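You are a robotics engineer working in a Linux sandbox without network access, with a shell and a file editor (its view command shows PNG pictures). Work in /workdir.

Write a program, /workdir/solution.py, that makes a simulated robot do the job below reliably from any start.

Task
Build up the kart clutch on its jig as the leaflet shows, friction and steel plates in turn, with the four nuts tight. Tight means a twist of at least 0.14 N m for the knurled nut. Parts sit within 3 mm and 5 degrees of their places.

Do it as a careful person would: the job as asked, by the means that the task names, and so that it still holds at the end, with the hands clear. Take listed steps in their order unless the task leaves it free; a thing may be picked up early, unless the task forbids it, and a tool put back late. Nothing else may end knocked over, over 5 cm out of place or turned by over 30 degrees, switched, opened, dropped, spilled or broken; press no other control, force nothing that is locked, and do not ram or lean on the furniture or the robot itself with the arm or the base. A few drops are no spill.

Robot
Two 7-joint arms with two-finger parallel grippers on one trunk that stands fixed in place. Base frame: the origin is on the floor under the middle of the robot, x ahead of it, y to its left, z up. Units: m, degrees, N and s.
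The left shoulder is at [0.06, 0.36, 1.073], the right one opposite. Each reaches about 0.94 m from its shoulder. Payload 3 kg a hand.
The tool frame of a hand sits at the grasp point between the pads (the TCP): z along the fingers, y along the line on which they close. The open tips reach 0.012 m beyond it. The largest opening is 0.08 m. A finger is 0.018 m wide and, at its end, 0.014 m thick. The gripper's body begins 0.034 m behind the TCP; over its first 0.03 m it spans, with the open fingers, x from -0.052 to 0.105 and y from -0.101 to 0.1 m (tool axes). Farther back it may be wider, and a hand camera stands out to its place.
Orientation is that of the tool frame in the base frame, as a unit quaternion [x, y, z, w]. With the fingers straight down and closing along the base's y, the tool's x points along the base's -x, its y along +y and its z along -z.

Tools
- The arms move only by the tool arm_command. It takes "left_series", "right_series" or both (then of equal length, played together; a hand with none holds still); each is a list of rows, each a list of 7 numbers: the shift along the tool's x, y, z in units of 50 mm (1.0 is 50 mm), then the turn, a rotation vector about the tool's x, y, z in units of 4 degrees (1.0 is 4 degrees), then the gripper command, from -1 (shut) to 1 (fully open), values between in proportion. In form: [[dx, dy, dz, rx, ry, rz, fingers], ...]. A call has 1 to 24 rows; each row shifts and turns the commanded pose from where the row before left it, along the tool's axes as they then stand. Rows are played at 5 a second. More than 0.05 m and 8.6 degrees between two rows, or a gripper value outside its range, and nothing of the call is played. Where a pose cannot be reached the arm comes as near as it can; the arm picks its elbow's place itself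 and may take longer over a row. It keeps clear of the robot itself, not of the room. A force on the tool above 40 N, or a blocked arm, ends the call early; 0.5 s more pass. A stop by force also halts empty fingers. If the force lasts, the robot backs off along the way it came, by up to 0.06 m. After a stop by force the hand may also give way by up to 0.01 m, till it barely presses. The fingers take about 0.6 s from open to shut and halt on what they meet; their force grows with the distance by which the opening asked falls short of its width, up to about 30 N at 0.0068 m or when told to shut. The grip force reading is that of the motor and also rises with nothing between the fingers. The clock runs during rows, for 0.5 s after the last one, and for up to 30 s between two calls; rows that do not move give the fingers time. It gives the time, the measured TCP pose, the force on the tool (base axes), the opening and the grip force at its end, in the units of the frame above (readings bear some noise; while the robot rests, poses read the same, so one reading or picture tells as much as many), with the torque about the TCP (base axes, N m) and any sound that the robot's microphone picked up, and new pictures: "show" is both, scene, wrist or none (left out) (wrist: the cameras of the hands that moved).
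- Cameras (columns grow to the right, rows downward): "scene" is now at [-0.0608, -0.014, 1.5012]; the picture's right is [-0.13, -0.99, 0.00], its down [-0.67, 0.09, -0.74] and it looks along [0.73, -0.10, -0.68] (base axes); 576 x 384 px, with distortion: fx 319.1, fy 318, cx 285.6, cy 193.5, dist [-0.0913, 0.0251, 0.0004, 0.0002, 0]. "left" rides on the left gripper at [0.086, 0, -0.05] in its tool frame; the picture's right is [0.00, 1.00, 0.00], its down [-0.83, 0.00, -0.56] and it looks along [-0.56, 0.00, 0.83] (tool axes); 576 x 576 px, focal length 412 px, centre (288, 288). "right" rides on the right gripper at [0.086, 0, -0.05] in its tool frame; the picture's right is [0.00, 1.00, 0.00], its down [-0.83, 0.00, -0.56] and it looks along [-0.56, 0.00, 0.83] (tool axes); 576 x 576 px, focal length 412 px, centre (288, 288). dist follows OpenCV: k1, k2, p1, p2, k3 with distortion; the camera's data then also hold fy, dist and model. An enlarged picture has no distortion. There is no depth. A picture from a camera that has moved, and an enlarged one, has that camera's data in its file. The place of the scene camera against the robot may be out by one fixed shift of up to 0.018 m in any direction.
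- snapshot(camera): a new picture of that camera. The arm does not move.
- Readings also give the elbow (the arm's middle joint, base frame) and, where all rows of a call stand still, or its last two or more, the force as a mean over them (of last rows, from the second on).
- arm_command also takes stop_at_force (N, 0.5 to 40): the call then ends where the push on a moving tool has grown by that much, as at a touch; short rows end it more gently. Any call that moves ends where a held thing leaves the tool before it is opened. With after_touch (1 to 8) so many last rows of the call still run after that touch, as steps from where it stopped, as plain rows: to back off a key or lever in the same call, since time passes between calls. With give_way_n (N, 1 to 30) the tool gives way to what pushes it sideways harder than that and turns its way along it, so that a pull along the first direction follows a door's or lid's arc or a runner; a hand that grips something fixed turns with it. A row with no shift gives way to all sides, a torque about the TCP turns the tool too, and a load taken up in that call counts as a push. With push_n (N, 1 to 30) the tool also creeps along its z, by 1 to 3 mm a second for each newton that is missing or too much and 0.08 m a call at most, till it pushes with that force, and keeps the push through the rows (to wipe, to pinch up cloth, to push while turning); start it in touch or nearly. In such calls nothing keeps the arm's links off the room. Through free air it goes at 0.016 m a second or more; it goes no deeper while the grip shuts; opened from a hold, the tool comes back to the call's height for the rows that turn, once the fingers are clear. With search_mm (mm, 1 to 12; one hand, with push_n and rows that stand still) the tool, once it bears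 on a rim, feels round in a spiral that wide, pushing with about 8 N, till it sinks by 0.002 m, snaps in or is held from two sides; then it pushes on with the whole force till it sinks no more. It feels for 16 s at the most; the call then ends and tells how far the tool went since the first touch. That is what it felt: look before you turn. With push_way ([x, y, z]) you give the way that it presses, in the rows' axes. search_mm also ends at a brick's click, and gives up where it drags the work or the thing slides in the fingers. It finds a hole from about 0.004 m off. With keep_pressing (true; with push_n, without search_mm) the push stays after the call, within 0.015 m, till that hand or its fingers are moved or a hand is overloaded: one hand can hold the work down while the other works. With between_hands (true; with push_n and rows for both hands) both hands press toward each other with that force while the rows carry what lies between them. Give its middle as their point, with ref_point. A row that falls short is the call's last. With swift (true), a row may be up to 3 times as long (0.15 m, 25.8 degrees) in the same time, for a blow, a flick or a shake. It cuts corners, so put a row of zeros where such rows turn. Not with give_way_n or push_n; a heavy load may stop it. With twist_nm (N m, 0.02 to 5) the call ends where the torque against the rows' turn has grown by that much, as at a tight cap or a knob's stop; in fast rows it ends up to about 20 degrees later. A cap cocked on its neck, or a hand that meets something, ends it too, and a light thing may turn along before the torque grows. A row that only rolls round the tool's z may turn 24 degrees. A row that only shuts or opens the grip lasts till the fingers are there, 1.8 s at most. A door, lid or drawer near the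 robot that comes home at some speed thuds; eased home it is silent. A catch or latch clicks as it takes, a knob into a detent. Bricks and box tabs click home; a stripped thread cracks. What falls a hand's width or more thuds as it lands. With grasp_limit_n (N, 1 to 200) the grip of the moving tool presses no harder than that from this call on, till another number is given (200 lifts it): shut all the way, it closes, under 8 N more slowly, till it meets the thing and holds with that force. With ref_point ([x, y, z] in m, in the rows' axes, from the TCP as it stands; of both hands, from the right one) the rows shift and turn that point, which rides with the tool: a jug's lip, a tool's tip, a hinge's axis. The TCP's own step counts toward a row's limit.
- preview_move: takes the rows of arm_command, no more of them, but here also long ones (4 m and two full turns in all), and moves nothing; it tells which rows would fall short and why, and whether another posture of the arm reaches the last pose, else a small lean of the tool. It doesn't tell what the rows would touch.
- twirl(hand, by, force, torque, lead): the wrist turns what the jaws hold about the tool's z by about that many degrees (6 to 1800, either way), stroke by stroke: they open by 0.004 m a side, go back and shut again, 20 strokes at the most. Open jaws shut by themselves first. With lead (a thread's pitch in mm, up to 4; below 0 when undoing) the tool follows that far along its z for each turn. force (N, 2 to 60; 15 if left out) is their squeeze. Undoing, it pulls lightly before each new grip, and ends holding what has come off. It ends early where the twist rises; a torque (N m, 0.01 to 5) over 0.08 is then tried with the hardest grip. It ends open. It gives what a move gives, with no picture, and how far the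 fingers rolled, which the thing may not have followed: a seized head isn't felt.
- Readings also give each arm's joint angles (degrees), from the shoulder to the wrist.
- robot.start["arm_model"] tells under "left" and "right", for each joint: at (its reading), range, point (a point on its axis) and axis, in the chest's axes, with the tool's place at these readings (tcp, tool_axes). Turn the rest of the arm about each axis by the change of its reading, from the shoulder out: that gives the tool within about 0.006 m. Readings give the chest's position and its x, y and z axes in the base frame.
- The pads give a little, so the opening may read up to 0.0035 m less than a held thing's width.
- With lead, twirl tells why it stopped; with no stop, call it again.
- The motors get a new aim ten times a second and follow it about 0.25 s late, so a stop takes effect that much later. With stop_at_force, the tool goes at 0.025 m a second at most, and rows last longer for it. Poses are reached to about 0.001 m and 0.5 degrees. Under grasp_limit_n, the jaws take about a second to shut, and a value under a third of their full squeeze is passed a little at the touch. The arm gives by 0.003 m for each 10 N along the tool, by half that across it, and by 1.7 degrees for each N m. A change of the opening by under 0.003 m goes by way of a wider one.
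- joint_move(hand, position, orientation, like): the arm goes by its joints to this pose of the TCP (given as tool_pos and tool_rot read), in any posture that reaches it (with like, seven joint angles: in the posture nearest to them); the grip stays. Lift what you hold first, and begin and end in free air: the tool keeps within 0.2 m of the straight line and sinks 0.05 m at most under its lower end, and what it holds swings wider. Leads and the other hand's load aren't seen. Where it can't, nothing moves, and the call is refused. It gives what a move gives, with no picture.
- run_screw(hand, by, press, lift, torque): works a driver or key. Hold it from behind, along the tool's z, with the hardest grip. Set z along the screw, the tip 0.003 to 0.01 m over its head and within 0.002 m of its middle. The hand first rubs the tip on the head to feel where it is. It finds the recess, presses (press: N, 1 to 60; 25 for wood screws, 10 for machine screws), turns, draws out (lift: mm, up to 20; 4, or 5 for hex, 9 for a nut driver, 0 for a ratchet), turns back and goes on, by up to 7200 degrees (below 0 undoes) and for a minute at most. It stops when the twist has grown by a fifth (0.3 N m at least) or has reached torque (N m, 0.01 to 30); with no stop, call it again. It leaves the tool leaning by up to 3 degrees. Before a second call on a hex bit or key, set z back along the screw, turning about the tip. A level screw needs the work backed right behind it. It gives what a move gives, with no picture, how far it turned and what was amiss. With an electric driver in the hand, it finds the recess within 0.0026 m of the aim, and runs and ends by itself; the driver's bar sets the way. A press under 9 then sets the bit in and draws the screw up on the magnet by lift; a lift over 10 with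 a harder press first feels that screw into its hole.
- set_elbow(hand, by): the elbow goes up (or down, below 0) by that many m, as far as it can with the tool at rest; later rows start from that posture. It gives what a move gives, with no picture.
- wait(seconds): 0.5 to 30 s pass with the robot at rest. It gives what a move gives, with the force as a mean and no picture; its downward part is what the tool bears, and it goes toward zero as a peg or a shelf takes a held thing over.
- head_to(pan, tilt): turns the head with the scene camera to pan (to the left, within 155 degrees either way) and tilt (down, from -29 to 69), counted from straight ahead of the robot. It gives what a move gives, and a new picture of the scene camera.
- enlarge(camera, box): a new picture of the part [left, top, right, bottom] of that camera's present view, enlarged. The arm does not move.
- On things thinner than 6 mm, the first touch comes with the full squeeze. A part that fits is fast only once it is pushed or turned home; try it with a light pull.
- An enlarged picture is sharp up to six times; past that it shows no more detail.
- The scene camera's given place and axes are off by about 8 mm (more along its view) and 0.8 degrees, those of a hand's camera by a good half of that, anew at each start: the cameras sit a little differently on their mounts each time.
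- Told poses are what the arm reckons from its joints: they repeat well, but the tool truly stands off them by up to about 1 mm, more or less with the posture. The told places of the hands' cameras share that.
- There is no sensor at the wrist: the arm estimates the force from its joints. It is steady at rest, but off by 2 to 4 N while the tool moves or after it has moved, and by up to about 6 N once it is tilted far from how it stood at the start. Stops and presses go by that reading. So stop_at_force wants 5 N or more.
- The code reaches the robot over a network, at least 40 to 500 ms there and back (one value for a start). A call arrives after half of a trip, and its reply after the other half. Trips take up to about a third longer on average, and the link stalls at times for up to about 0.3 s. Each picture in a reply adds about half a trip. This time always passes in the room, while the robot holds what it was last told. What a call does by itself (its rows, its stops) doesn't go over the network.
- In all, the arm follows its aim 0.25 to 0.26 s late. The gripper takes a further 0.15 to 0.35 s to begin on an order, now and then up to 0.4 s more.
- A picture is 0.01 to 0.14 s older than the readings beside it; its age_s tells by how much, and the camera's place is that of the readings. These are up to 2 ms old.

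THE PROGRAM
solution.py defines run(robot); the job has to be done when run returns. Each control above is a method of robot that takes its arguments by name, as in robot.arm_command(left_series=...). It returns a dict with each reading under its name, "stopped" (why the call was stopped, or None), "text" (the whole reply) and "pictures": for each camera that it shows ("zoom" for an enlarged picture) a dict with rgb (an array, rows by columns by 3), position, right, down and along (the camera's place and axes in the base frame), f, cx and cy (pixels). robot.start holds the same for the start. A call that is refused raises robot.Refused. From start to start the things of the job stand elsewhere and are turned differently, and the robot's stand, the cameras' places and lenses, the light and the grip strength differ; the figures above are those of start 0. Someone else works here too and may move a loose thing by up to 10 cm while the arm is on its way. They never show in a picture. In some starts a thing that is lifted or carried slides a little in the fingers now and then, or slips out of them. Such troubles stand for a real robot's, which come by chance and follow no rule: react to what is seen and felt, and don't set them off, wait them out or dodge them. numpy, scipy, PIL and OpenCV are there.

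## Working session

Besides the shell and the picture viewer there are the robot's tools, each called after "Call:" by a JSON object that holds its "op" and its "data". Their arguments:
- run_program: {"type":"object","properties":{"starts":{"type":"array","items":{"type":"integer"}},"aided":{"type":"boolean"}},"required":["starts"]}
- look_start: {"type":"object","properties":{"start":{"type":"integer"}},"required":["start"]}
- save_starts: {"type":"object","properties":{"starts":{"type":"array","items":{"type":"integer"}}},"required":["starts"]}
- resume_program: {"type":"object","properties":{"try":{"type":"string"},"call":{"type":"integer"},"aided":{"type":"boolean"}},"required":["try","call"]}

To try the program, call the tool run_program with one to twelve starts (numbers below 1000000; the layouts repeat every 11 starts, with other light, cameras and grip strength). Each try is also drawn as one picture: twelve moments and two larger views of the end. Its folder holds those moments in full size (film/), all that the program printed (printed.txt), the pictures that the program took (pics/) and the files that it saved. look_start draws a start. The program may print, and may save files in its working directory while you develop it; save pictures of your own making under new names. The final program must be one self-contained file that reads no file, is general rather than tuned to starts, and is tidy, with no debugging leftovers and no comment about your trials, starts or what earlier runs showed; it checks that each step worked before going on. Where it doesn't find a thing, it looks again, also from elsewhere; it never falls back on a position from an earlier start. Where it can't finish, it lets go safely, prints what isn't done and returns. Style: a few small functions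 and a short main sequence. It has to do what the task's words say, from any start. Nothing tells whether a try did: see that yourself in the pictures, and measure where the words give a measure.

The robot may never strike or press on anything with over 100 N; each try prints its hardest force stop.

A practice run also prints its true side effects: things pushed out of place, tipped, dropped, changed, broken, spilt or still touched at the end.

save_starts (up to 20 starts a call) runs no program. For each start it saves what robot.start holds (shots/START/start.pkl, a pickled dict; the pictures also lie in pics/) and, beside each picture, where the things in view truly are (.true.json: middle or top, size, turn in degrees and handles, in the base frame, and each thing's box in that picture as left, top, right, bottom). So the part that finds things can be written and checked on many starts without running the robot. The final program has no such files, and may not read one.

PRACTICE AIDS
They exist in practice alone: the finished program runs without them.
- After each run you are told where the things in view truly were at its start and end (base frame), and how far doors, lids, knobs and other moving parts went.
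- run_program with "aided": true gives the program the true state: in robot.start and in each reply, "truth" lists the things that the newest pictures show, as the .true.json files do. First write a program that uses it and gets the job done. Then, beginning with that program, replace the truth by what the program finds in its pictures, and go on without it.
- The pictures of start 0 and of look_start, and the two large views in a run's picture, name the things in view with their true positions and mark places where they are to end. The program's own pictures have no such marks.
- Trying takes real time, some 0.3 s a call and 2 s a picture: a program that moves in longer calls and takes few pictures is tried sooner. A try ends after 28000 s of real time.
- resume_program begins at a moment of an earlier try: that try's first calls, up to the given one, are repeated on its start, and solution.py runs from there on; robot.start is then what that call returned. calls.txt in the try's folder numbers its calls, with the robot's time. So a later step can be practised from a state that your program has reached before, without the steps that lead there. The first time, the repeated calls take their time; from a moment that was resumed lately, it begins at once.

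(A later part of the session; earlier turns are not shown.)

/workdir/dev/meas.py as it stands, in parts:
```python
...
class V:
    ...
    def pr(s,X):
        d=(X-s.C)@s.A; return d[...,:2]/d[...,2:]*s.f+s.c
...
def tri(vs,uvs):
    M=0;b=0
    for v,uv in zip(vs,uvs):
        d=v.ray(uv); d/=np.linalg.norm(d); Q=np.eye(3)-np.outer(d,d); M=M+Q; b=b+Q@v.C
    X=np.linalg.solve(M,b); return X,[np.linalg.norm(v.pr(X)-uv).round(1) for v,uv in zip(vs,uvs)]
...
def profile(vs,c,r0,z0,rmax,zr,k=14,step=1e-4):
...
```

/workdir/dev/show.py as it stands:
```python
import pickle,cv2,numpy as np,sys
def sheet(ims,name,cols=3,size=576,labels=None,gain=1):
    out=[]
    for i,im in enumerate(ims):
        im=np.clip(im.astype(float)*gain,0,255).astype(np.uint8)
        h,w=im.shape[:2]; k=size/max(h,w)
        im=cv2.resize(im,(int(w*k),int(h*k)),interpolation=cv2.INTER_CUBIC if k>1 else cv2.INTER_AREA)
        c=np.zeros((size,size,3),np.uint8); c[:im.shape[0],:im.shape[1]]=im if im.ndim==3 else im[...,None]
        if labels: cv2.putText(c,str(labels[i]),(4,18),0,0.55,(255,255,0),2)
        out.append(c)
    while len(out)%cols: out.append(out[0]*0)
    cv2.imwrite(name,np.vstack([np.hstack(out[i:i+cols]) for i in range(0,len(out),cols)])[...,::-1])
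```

Call:
{"op": "run_program", "data": {"starts": [0]}}

```text
start 0: the program ran to its end; ended at 90 s after 77 calls; force stops 0; side effects: none; picture: runs/008_start0/film.png
truly, at the start (base frame, m): bronze sleeve middle [0.738, -0.082, 0.749], turned -93.0 degrees; clutch basket middle [0.856, -0.331, 0.763], turned -112.0 degrees; thrust washer middle [0.723, -0.243, 0.75], turned -93.0 degrees; clutch hub middle [0.95, -0.494, 0.77], turned -79.0 degrees; friction plate middle [0.659, 0.035, 0.754], turned -95.0 degrees; steel plate middle [0.688, -0.361, 0.753], turned -80.0 degrees; friction plate middle [0.672, 0.195, 0.754], turned -95.0 degrees; steel plate middle [0.715, -0.519, 0.753], turned -80.0 degrees; friction plate middle [0.83, 0.15, 0.754], turned -79.0 degrees; pusher middle [0.724, -0.129, 0.758], turned -91.0 degrees; release bearing middle [0.717, -0.178, 0.744], turned -101.0 degrees; pressure plate middle [0.862, -0.007, 0.76], turned -79.0 degrees; clutch spring middle [0.667, -0.059, 0.754], turned -96.0 degrees; clutch spring middle [0.68, -0.131, 0.754], turned -96.0 degrees; clutch spring middle [0.655, -0.199, 0.754], turned -80.0 degrees; clutch spring middle [0.656, -0.252, 0.754], turned -100.0 degrees
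truly, at the end (base frame, m): bronze sleeve middle [0.738, -0.082, 0.749], turned -93.0 degrees; clutch basket middle [0.856, -0.331, 0.763], turned -112.0 degrees; thrust washer middle [0.723, -0.243, 0.75], turned -93.0 degrees; clutch hub middle [0.95, -0.494, 0.77], turned -79.0 degrees; friction plate middle [0.659, 0.035, 0.754], turned -95.0 degrees; steel plate middle [0.688, -0.361, 0.753], turned -80.0 degrees; friction plate middle [0.672, 0.195, 0.754], turned -95.0 degrees; friction plate middle [0.83, 0.15, 0.754], turned -79.0 degrees; pusher middle [0.724, -0.129, 0.758], turned -91.0 degrees; release bearing middle [0.717, -0.178, 0.744], turned -101.0 degrees; pressure plate middle [0.862, -0.007, 0.76], turned -79.0 degrees; clutch spring middle [0.667, -0.059, 0.754], turned -96.0 degrees; clutch spring middle [0.68, -0.131, 0.754], turned -96.0 degrees; clutch spring middle [0.655, -0.199, 0.754], turned -80.0 degrees; clutch spring middle [0.656, -0.252, 0.754], turned -100.0 degrees; knurled nut middle [0.592, -0.105, 0.745], turned -85.0 degrees
10 73.5 [0.5795, -0.4196, 0.7598] [-0.001, 1.0, -0.002, -0.001] [0.1, -0.3, 0.3] None 0.0 23.1 None
  wait 74.6 [0.5798, -0.4196, 0.7602] [-0.001, 1.0, -0.002, -0.001] [-0.12, 0.03, 0.52] 0.0 23.0
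touchfast 75.9 [0.58, -0.4197, 0.7525] [-0.001, 1.0, -0.001, -0.001] [0.5, -1.0, 1.4] None 0.0 23.6 stopped in row 2 (right hand): the force on the tool changed by as much as was asked; the commanded pose now lies on the row's line, as far along as the tool got
  wait 77.0 [0.58, -0.4197, 0.7524] [-0.001, 1.0, -0.002, -0.001] [0.15, -1.1, 1.34] 0.0 23.3
z-10 77.8 [0.5799, -0.4205, 0.762] [-0.001, 1.0, -0.002, 0.0] [0.3, -1.0, -0.2] None 0.0 22.9 None
  wait 78.9 [0.5799, -0.4201, 0.7622] [-0.001, 1.0, -0.002, -0.001] [0.09, -0.7, -0.27] 0.0 23.4
push 82.5 [0.5801, -0.4202, 0.7525] [-0.001, 1.0, -0.001, 0.0] [-2.7, 0.2, 6.3] [-2.07, 0.08, 4.77] 0.0 23.1 None
clock: 82.5
left_tool_pos: [0.4995, 0.5002, 1.0997]
left_tool_rot: [0.001, 1.0, 0.0, 0.0]
left_wrist_force: [-0.6, 0.3, -0.9]
left_mean force: [-0.28, -0.17, -0.28]
left_ft_torque: [-0.04, -0.16, 0.0]
left_grip_width: 0.08
left_gripper_force: 0.0
left_joint angles: [-5.3, -16.4, -11.4, 131.8, -3.6, 64.3, -14.9]
left_elbow: [0.0471, 0.3751, 1.3991]
right_tool_pos: [0.5801, -0.4202, 0.7525]
right_tool_rot: [-0.001, 1.0, -0.001, 0.0]
right_wrist_force: [-2.7, 0.2, 6.3]
right_mean force: [-2.07, 0.08, 4.77]
right_ft_torque: [-0.01, -0.01, -0.08]
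right_grip_width: 0.0
right_gripper_force: 23.1
right_joint angles: [-5.9, 31.8, -0.6, 129.9, 0.7, 18.3, -7.2]
right_elbow: [0.2949, -0.385, 1.298]
right joints allow a turn about the tool's z of: [170.0, -240.0]
chest position: [-0.0003, 0.0001, 1.0728]
chest axes: [[1.0, 0.0, 0.0001], [0.0, 1.0, -0.0001], [-0.0001, 0.0001, 1.0]]
head pan, tilt: [-7.7, 42.6]
  wait 83.6 [0.5801, -0.4202, 0.7525] [-0.001, 1.0, -0.001, 0.0] [-2.78, 0.2, 6.28] 0.0 23.5
z-10 84.4 [0.5796, -0.4201, 0.7604] [-0.001, 1.0, -0.002, -0.001] [0.3, -0.6, 0.2] None 0.0 23.2 None
  wait 85.5 [0.5798, -0.4201, 0.7607] [-0.001, 1.0, -0.002, -0.001] [0.31, -0.65, 0.56] 0.0 23.4
half 86.7 [0.5798, -0.4201, 0.7607] [-0.001, 1.0, -0.002, -0.001] [-0.1, -0.6, 0.7] [0.15, -0.7, 0.8] 0.04 0.0 None
  wait 87.8 [0.5798, -0.4201, 0.7607] [-0.001, 1.0, -0.002, -0.001] [-0.11, -0.53, 0.71] 0.04 0.1
half+1.2 89.2 [0.5798, -0.4201, 0.7607] [-0.001, 1.0, -0.002, -0.001] [0.0, -0.5, 0.8] [-0.14, -0.43, 0.87] 0.041 0.1 None
  wait 90.3 [0.5798, -0.4201, 0.7607] [-0.001, 1.0, -0.002, -0.001] [0.02, -0.47, 0.92] 0.041 0.1
```

```bash
cd /workdir; grep -v '^left\|chest\|head' runs/008_start0/printed.txt; python3 - <<'E'
import sys; sys.path.insert(0,'/workdir/dev')
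from show import *
o=pickle.load(open('/workdir/runs/008_start0/look.pkl','rb'))
K=list(o)[:9]
sheet([o[k]['rgb'] for k in K],f'/workdir/tmp/s0.png',labels=K,gain=1.3)
E
```

```text
[ 0.8341 -0.17    0.8802]
  wait 6.3 [0.8345, -0.1703, 0.8806] [0.0, 1.0, 0.0, 0.0] [0.2, -0.62, 0.96] 0.08 0.0
  wait 7.4 [0.8345, -0.1703, 0.8805] [0.0, 1.0, 0.0, 0.0] [-0.05, -0.65, 0.95] 0.08 0.1
x0.2 8.2 [0.8345, -0.1703, 0.8805] [0.0, 1.0, 0.0, 0.0] [0.0, -0.8, 0.8] None 0.08 0.1 None
x0.2 9.0 [0.8345, -0.1703, 0.8805] [0.0, 1.0, 0.0, 0.0] [-0.1, -0.9, 1.0] None 0.08 0.2 None
x0.2 9.8 [0.8345, -0.1703, 0.8805] [0.0, 1.0, 0.0, 0.0] [0.0, -0.7, 1.1] None 0.08 0.2 None
x0.2 10.6 [0.8336, -0.1702, 0.8804] [0.0, 1.0, 0.0, 0.0] [0.5, -0.2, 0.3] None 0.08 0.0 None
y0.2 11.3 [0.8336, -0.17, 0.8806] [0.0, 1.0, 0.0, 0.0] [0.8, -0.5, 0.3] None 0.08 0.1 None
y0.2 12.1 [0.8336, -0.17, 0.8806] [0.0, 1.0, 0.0, 0.0] [0.8, -0.4, 0.3] None 0.08 0.0 None
y0.2 12.9 [0.8335, -0.1691, 0.8804] [0.0, 1.0, 0.0, 0.0] [-0.2, -0.8, 0.8] None 0.08 0.1 None
y0.2 13.7 [0.8335, -0.1692, 0.8804] [0.0, 1.0, 0.0, 0.0] [-0.1, -1.0, 0.7] None 0.08 0.1 None
z0.2 14.5 [0.8335, -0.1692, 0.8804] [0.0, 1.0, 0.0, 0.0] [0.0, -0.9, 0.9] None 0.08 0.0 None
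z0.2 15.3 [0.8335, -0.1692, 0.8804] [0.0, 1.0, 0.0, 0.0] [-0.1, -1.0, 0.8] None 0.08 0.1 None
z0.2 16.1 [0.8335, -0.1692, 0.8804] [0.0, 1.0, 0.0, 0.0] [-0.2, -1.1, 0.8] None 0.08 0.1 None
zero 16.9 [0.8335, -0.1692, 0.8804] [0.0, 1.0, 0.0, 0.0] [-0.3, -1.2, 0.6] [-0.28, -1.17, 0.63] 0.08 0.0 None
z20 17.8 [0.8337, -0.169, 0.8601] [0.0, 1.0, 0.0, 0.0] [-0.1, -0.4, 0.4] None 0.08 0.1 None
zero 18.6 [0.8337, -0.1691, 0.8603] [0.0, 1.0, 0.0, 0.0] [-0.4, -0.9, 0.6] [-0.44, -0.8, 0.76] 0.08 0.1 None
  wait 19.7 [0.8336, -0.1691, 0.8603] [0.0, 1.0, 0.0, 0.0] [-0.32, -0.84, 0.54] 0.08 0.0
x30 20.5 [0.8033, -0.1693, 0.8598] [0.001, 1.0, 0.0, 0.001] [0.5, -0.4, -0.2] None 0.08 0.0 None
zero 21.3 [0.8036, -0.1692, 0.8602] [0.0, 1.0, 0.0, 0.0] [0.1, 0.5, 0.7] [0.43, 0.42, 0.72] 0.08 0.0 None
  wait 22.4 [0.8036, -0.1692, 0.8601] [0.0, 1.0, 0.0, 0.0] [0.29, 0.36, 0.47] 0.08 0.0
x-30 23.4 [0.8335, -0.169, 0.8598] [0.0, 1.0, 0.0, -0.001] [0.4, 0.3, 0.0] None 0.08 0.0 None
zero 24.2 [0.8336, -0.1692, 0.8602] [0.0, 1.0, 0.0, 0.0] [0.0, 0.3, 0.7] [0.2, 0.31, 0.66] 0.08 0.1 None
  wait 25.3 [0.8336, -0.1692, 0.8602] [0.0, 1.0, 0.0, 0.0] [0.11, 0.29, 0.73] 0.08 0.2
[ 0.8698 -0.4907  0.8809]
[ 0.8207 -0.4196  0.8588]
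[ 0.8002 -0.5604  0.8793]
[ 0.9053 -0.4908  0.8709]
[ 0.9047 -0.4891  0.8681]
shut 59.2 [0.5805, -0.4197, 0.8] [0.003, 1.0, 0.003, 0.002] [0.3, -0.7, -0.1] [0.48, -0.66, 0.05] 0.0 23.9 None
  wait 61.3 [0.5797, -0.4205, 0.7602] [-0.001, 1.0, -0.002, -0.001] [0.47, -0.64, 0.27] 0.0 23.3
touch 64.0 [0.5799, -0.4206, 0.7525] [-0.001, 1.0, -0.002, -0.001] [0.7, 0.8, 1.7] None 0.0 22.9 stopped in row 11 (right hand): the force on the tool changed by as much as was asked; the commanded pose now lies on the row's line, as far along as the tool got
clock: 64.0
right_tool_pos: [0.5799, -0.4206, 0.7525]
right_tool_rot: [-0.001, 1.0, -0.002, -0.001]
right_wrist_force: [0.7, 0.8, 1.7]
right_ft_torque: [-0.19, -0.05, -0.05]
right_grip_width: 0.0
right_gripper_force: 22.9
right_joint angles: [-5.8, 31.8, -0.7, 129.9, 0.7, 18.4, -7.2]
right_elbow: [0.295, -0.3848, 1.2981]
right joints allow a turn about the tool's z of: [170.0, -240.0]
stopped in row 11 (right hand): the force on the tool changed by as much as was asked; the commanded pose now lies on the row's line, as far along as the tool got
  wait 65.1 [0.58, -0.4206, 0.7524] [-0.001, 1.0, -0.002, -0.001] [0.45, 0.79, 1.75] 0.0 23.4
z1 66.0 [0.58, -0.4206, 0.7524] [-0.001, 1.0, -0.001, 0.0] [-0.1, 1.1, 3.5] None 0.0 22.9 None
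  wait 67.0 [0.58, -0.4206, 0.7524] [-0.001, 1.0, -0.001, 0.0] [-0.08, 1.17, 3.83] 0.0 23.3
z1 67.8 [0.58, -0.4206, 0.7524] [-0.001, 1.0, -0.001, 0.0] [-1.0, 0.9, 6.0] None 0.0 22.8 None
  wait 68.9 [0.58, -0.4206, 0.7524] [-0.001, 1.0, -0.001, 0.0] [-1.13, 0.96, 6.17] 0.0 23.2
z1 69.7 [0.58, -0.4206, 0.7524] [-0.002, 1.0, -0.001, 0.0] [-2.2, 1.1, 8.7] None 0.0 23.4 None
  wait 70.8 [0.58, -0.4206, 0.7524] [-0.002, 1.0, -0.001, 0.0] [-2.1, 1.01, 8.58] 0.0 23.6
z-1 71.6 [0.58, -0.4206, 0.7524] [-0.002, 1.0, -0.001, 0.0] [-1.1, 1.0, 6.3] None 0.0 23.0 None
  wait 72.7 [0.58, -0.4206, 0.7524] [-0.002, 1.0, -0.001, 0.0] [-1.11, 1.1, 6.34] 0.0 23.6
z-10 73.5 [0.5795, -0.4196, 0.7598] [-0.001, 1.0, -0.002, -0.001] [0.1, -0.3, 0.3] None 0.0 23.1 None
  wait 74.6 [0.5798, -0.4196, 0.7602] [-0.001, 1.0, -0.002, -0.001] [-0.12, 0.03, 0.52] 0.0 23.0
touchfast 75.9 [0.58, -0.4197, 0.7525] [-0.001, 1.0, -0.001, -0.001] [0.5, -1.0, 1.4] None 0.0 23.6 stopped in row 2 (right hand): the force on the tool changed by as much as was asked; the commanded pose now lies on the row's line, as far along as the tool got
  wait 77.0 [0.58, -0.4197, 0.7524] [-0.001, 1.0, -0.002, -0.001] [0.15, -1.1, 1.34] 0.0 23.3
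z-10 77.8 [0.5799, -0.4205, 0.762] [-0.001, 1.0, -0.002, 0.0] [0.3, -1.0, -0.2] None 0.0 22.9 None
  wait 78.9 [0.5799, -0.4201, 0.7622] [-0.001, 1.0, -0.002, -0.001] [0.09, -0.7, -0.27] 0.0 23.4
push 82.5 [0.5801, -0.4202, 0.7525] [-0.001, 1.0, -0.001, 0.0] [-2.7, 0.2, 6.3] [-2.07, 0.08, 4.77] 0.0 23.1 None
clock: 82.5
right_tool_pos: [0.5801, -0.4202, 0.7525]
right_tool_rot: [-0.001, 1.0, -0.001, 0.0]
right_wrist_force: [-2.7, 0.2, 6.3]
right_mean force: [-2.07, 0.08, 4.77]
right_ft_torque: [-0.01, -0.01, -0.08]
right_grip_width: 0.0
right_gripper_force: 23.1
right_joint angles: [-5.9, 31.8, -0.6, 129.9, 0.7, 18.3, -7.2]
right_elbow: [0.2949, -0.385, 1.298]
right joints allow a turn about the tool's z of: [170.0, -240.0]
  wait 83.6 [0.5801, -0.4202, 0.7525] [-0.001, 1.0, -0.001, 0.0] [-2.78, 0.2, 6.28] 0.0 23.5
z-10 84.4 [0.5796, -0.4201, 0.7604] [-0.001, 1.0, -0.002, -0.001] [0.3, -0.6, 0.2] None 0.0 23.2 None
  wait 85.5 [0.5798, -0.4201, 0.7607] [-0.001, 1.0, -0.002, -0.001] [0.31, -0.65, 0.56] 0.0 23.4
half 86.7 [0.5798, -0.4201, 0.7607] [-0.001, 1.0, -0.002, -0.001] [-0.1, -0.6, 0.7] [0.15, -0.7, 0.8] 0.04 0.0 None
  wait 87.8 [0.5798, -0.4201, 0.7607] [-0.001, 1.0, -0.002, -0.001] [-0.11, -0.53, 0.71] 0.04 0.1
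half+1.2 89.2 [0.5798, -0.4201, 0.7607] [-0.001, 1.0, -0.002, -0.001] [0.0, -0.5, 0.8] [-0.14, -0.43, 0.87] 0.041 0.1 None
  wait 90.3 [0.5798, -0.4201, 0.7607] [-0.001, 1.0, -0.002, -0.001] [0.02, -0.47, 0.92] 0.041 0.1
```

View /workdir/tmp/s0.png

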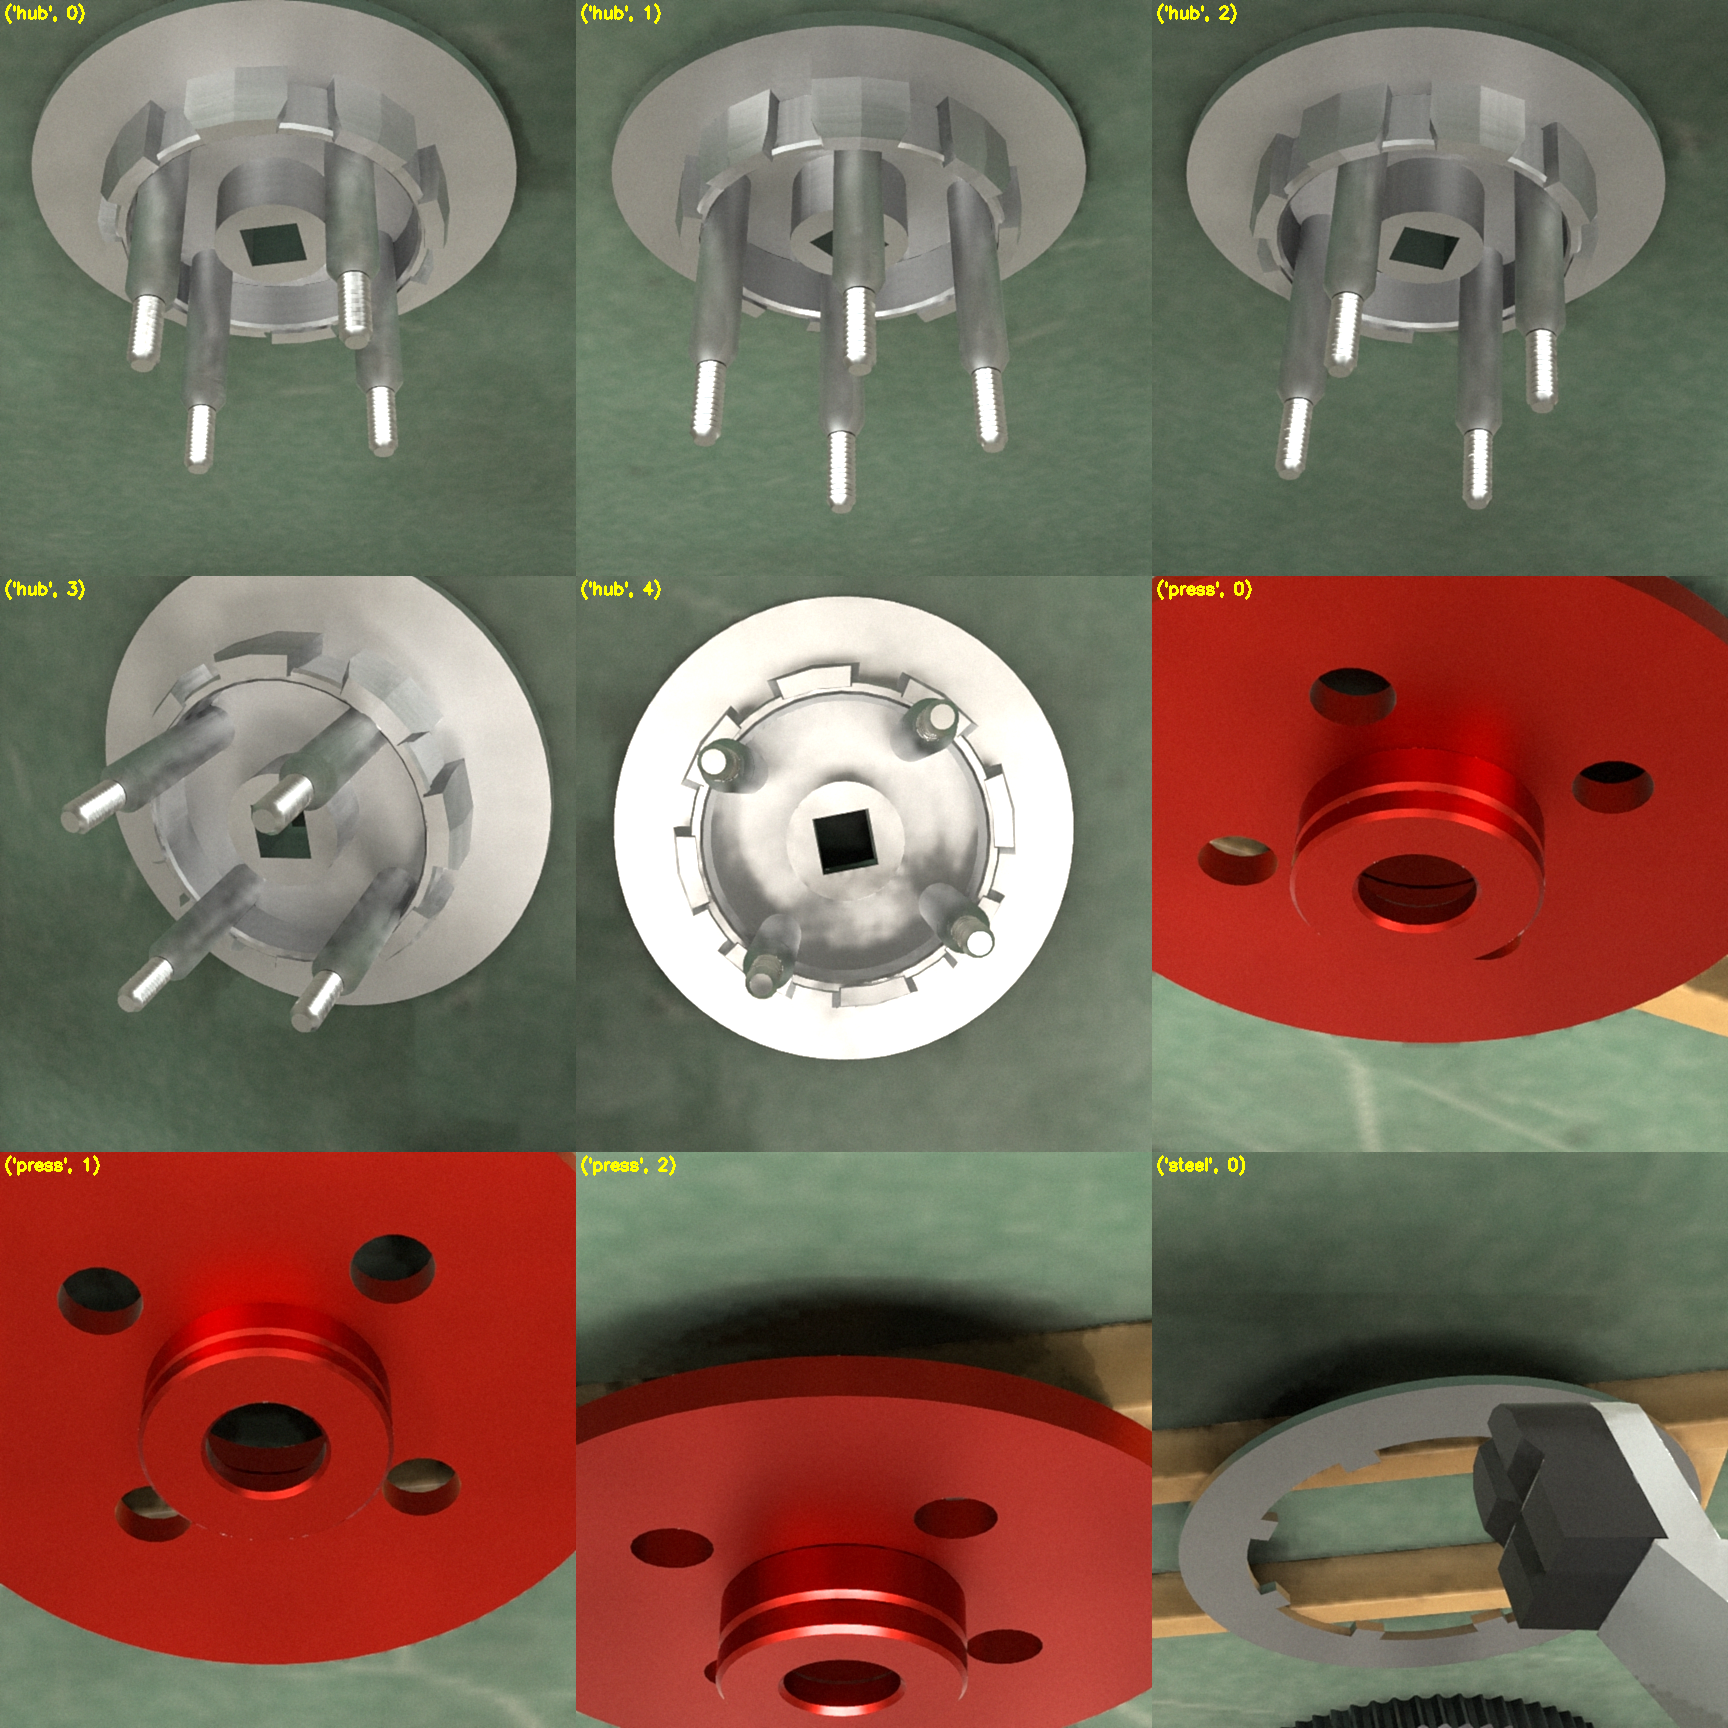

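```bash
cd /workdir; cat > tmp/p.py <<'E'
import sys; sys.path.insert(0,'dev')
from meas import *
from show import sheet
o=pickle.load(open('runs/008_start0/look.pkl','rb'))
o5=pickle.load(open('runs/005_start0/look.pkl','rb'))
vs=[V(o['hub',k]) for k in range(5)]
c,H=profile(vs,[.95,-.494],.054,.7445,.058,(.738,.77),k=14,step=2e-4)
def T(n,vs,*uv):
    X,e=tri(vs,uv); d=X[:2]-c; print(n,(X*1e3-[0,0,740]).round(1),[float(x) for x in e],'r',(np.hypot(*d)*1e3).round(1),'a',np.degrees(np.arctan2(d[1],d[0])).round(1)); return X
v=vs
T('tip',[v[0],v[1],v[2]],(142,365),(704-576,438),(1291-1152,472))
T('tip',[v[0],v[1],v[2]],(355,342),(859-576,369),(1341-1152,370)) 
T('thread foot',[v[0],v[1]],(148,302),(711-576,366))
T('sq',[v[0],v[2]],(240,230),(1402-1152,228))
T('sq',[v[0],v[2]],(301,224),(1460-1152,235))
T('sq',[v[0],v[2]],(306,259),(1445-1152,269))
T('sq',[v[0],v[2]],(251,266),(1390-1152,262))
def rect(v,c,z,half,res):
    g=np.arange(-half,half,res); X=np.stack(np.broadcast_arrays(c[0]+g[None],c[1]-g[:,None],z),-1)
    u=v.pr(X).astype(np.float32); return cv2.remap(v.rgb,u[...,0],u[...,1],cv2.INTER_CUBIC)
vs=[V(o['press',k]) for k in range(3)]+[V(o5['press',0])]
cp,H=profile(vs,[.862,-.007],.054,.757,.058,(.748,.772),k=14,step=2e-4)
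ims=[rect(v[4],c,.7615,.045,1e-4),rect(V(o5['basket',0]),[.8565,-.3305],.7872,.0675,1.5e-4),rect(V(o['steel',1]),[.6886,-.3606],.7543,.0675,1.5e-4),rect(V(o5['fric',0]),[.6591,.0358],.7548,.0675,1.5e-4)]
for im in ims:
    for k in range(0,900,100): im[k,::6]=im[::6,k]=(255,0,0)
sheet(ims,'tmp/s0.png',cols=2,size=900)
P=rect(vs[1],cp,.757,.045,1e-4); cv2.imwrite('tmp/s1.png',np.clip(P[...,::-1]*1.5,0,255)[::2,::2])
E
python3 tmp/p.py
```

```text
centre [ 0.9506 -0.4939] r,z [ 54.0077 744.446 ] 0.7
   [(6.6, 18.4, 0.47), (13.0, 18.4, 0.38), (13.2, 4.8, 0.28), (30.2, 13.2, 0.23), (31.2, 22.4, 0.23), (32.2, 17.6, 0.45), (32.8, 20.4, 0.24), (34.0, 16.4, 0.3), (36.8, 18.4, 0.28), (38.4, 14.0, 0.24), (38.6, 12.4, 0.24), (51.4, 14.4, 0.23), (52.4, 10.8, 0.25), (54.0, 4.4, 0.69)]
tip [ 939.2 -518.1   64.5] [33.1, 35.8, 75.8] r 26.7 a -115.1
tip [ 963.3 -492.3   39.3] [75.2, 27.8, 55.5] r 12.8 a 7.2
thread foot [ 936.1 -517.4   45.6] [1.3, 1.3] r 27.6 a -121.8
sq [ 946.1 -501.3   18.5] [1.3, 1.2] r 8.7 a -121.3
sq [ 944.8 -488.2   17.1] [1.3, 1.6] r 8.2 a 135.4
sq [ 953.3 -487.1   19.9] [0.6, 0.8] r 7.4 a 68.3
sq [ 955.7 -499.2   20.4] [1.0, 0.9] r 7.3 a -45.7
centre [ 0.8618 -0.0063] r,z [ 53.982  757.3369] 0.38
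   [(4.2, 23.2, 0.31), (7.8, 24.8, 0.29), (7.8, 27.6, 0.67), (8.6, 28.4, 0.62), (12.8, 21.6, 0.29), (14.8, 22.0, 0.3), (15.4, 22.4, 0.31), (16.2, 28.4, 0.35), (17.0, 18.0, 0.34), (17.0, 24.8, 0.35), (17.0, 27.6, 0.43), (17.2, 23.6, 0.38), (18.0, 24.8, 0.31), (54.0, 17.2, 0.37)][ WARN:0@9.146] global loadsave.cpp:1063 imwrite_ Unsupported depth image for selected encoder is fallbacked to CV_8U.
```

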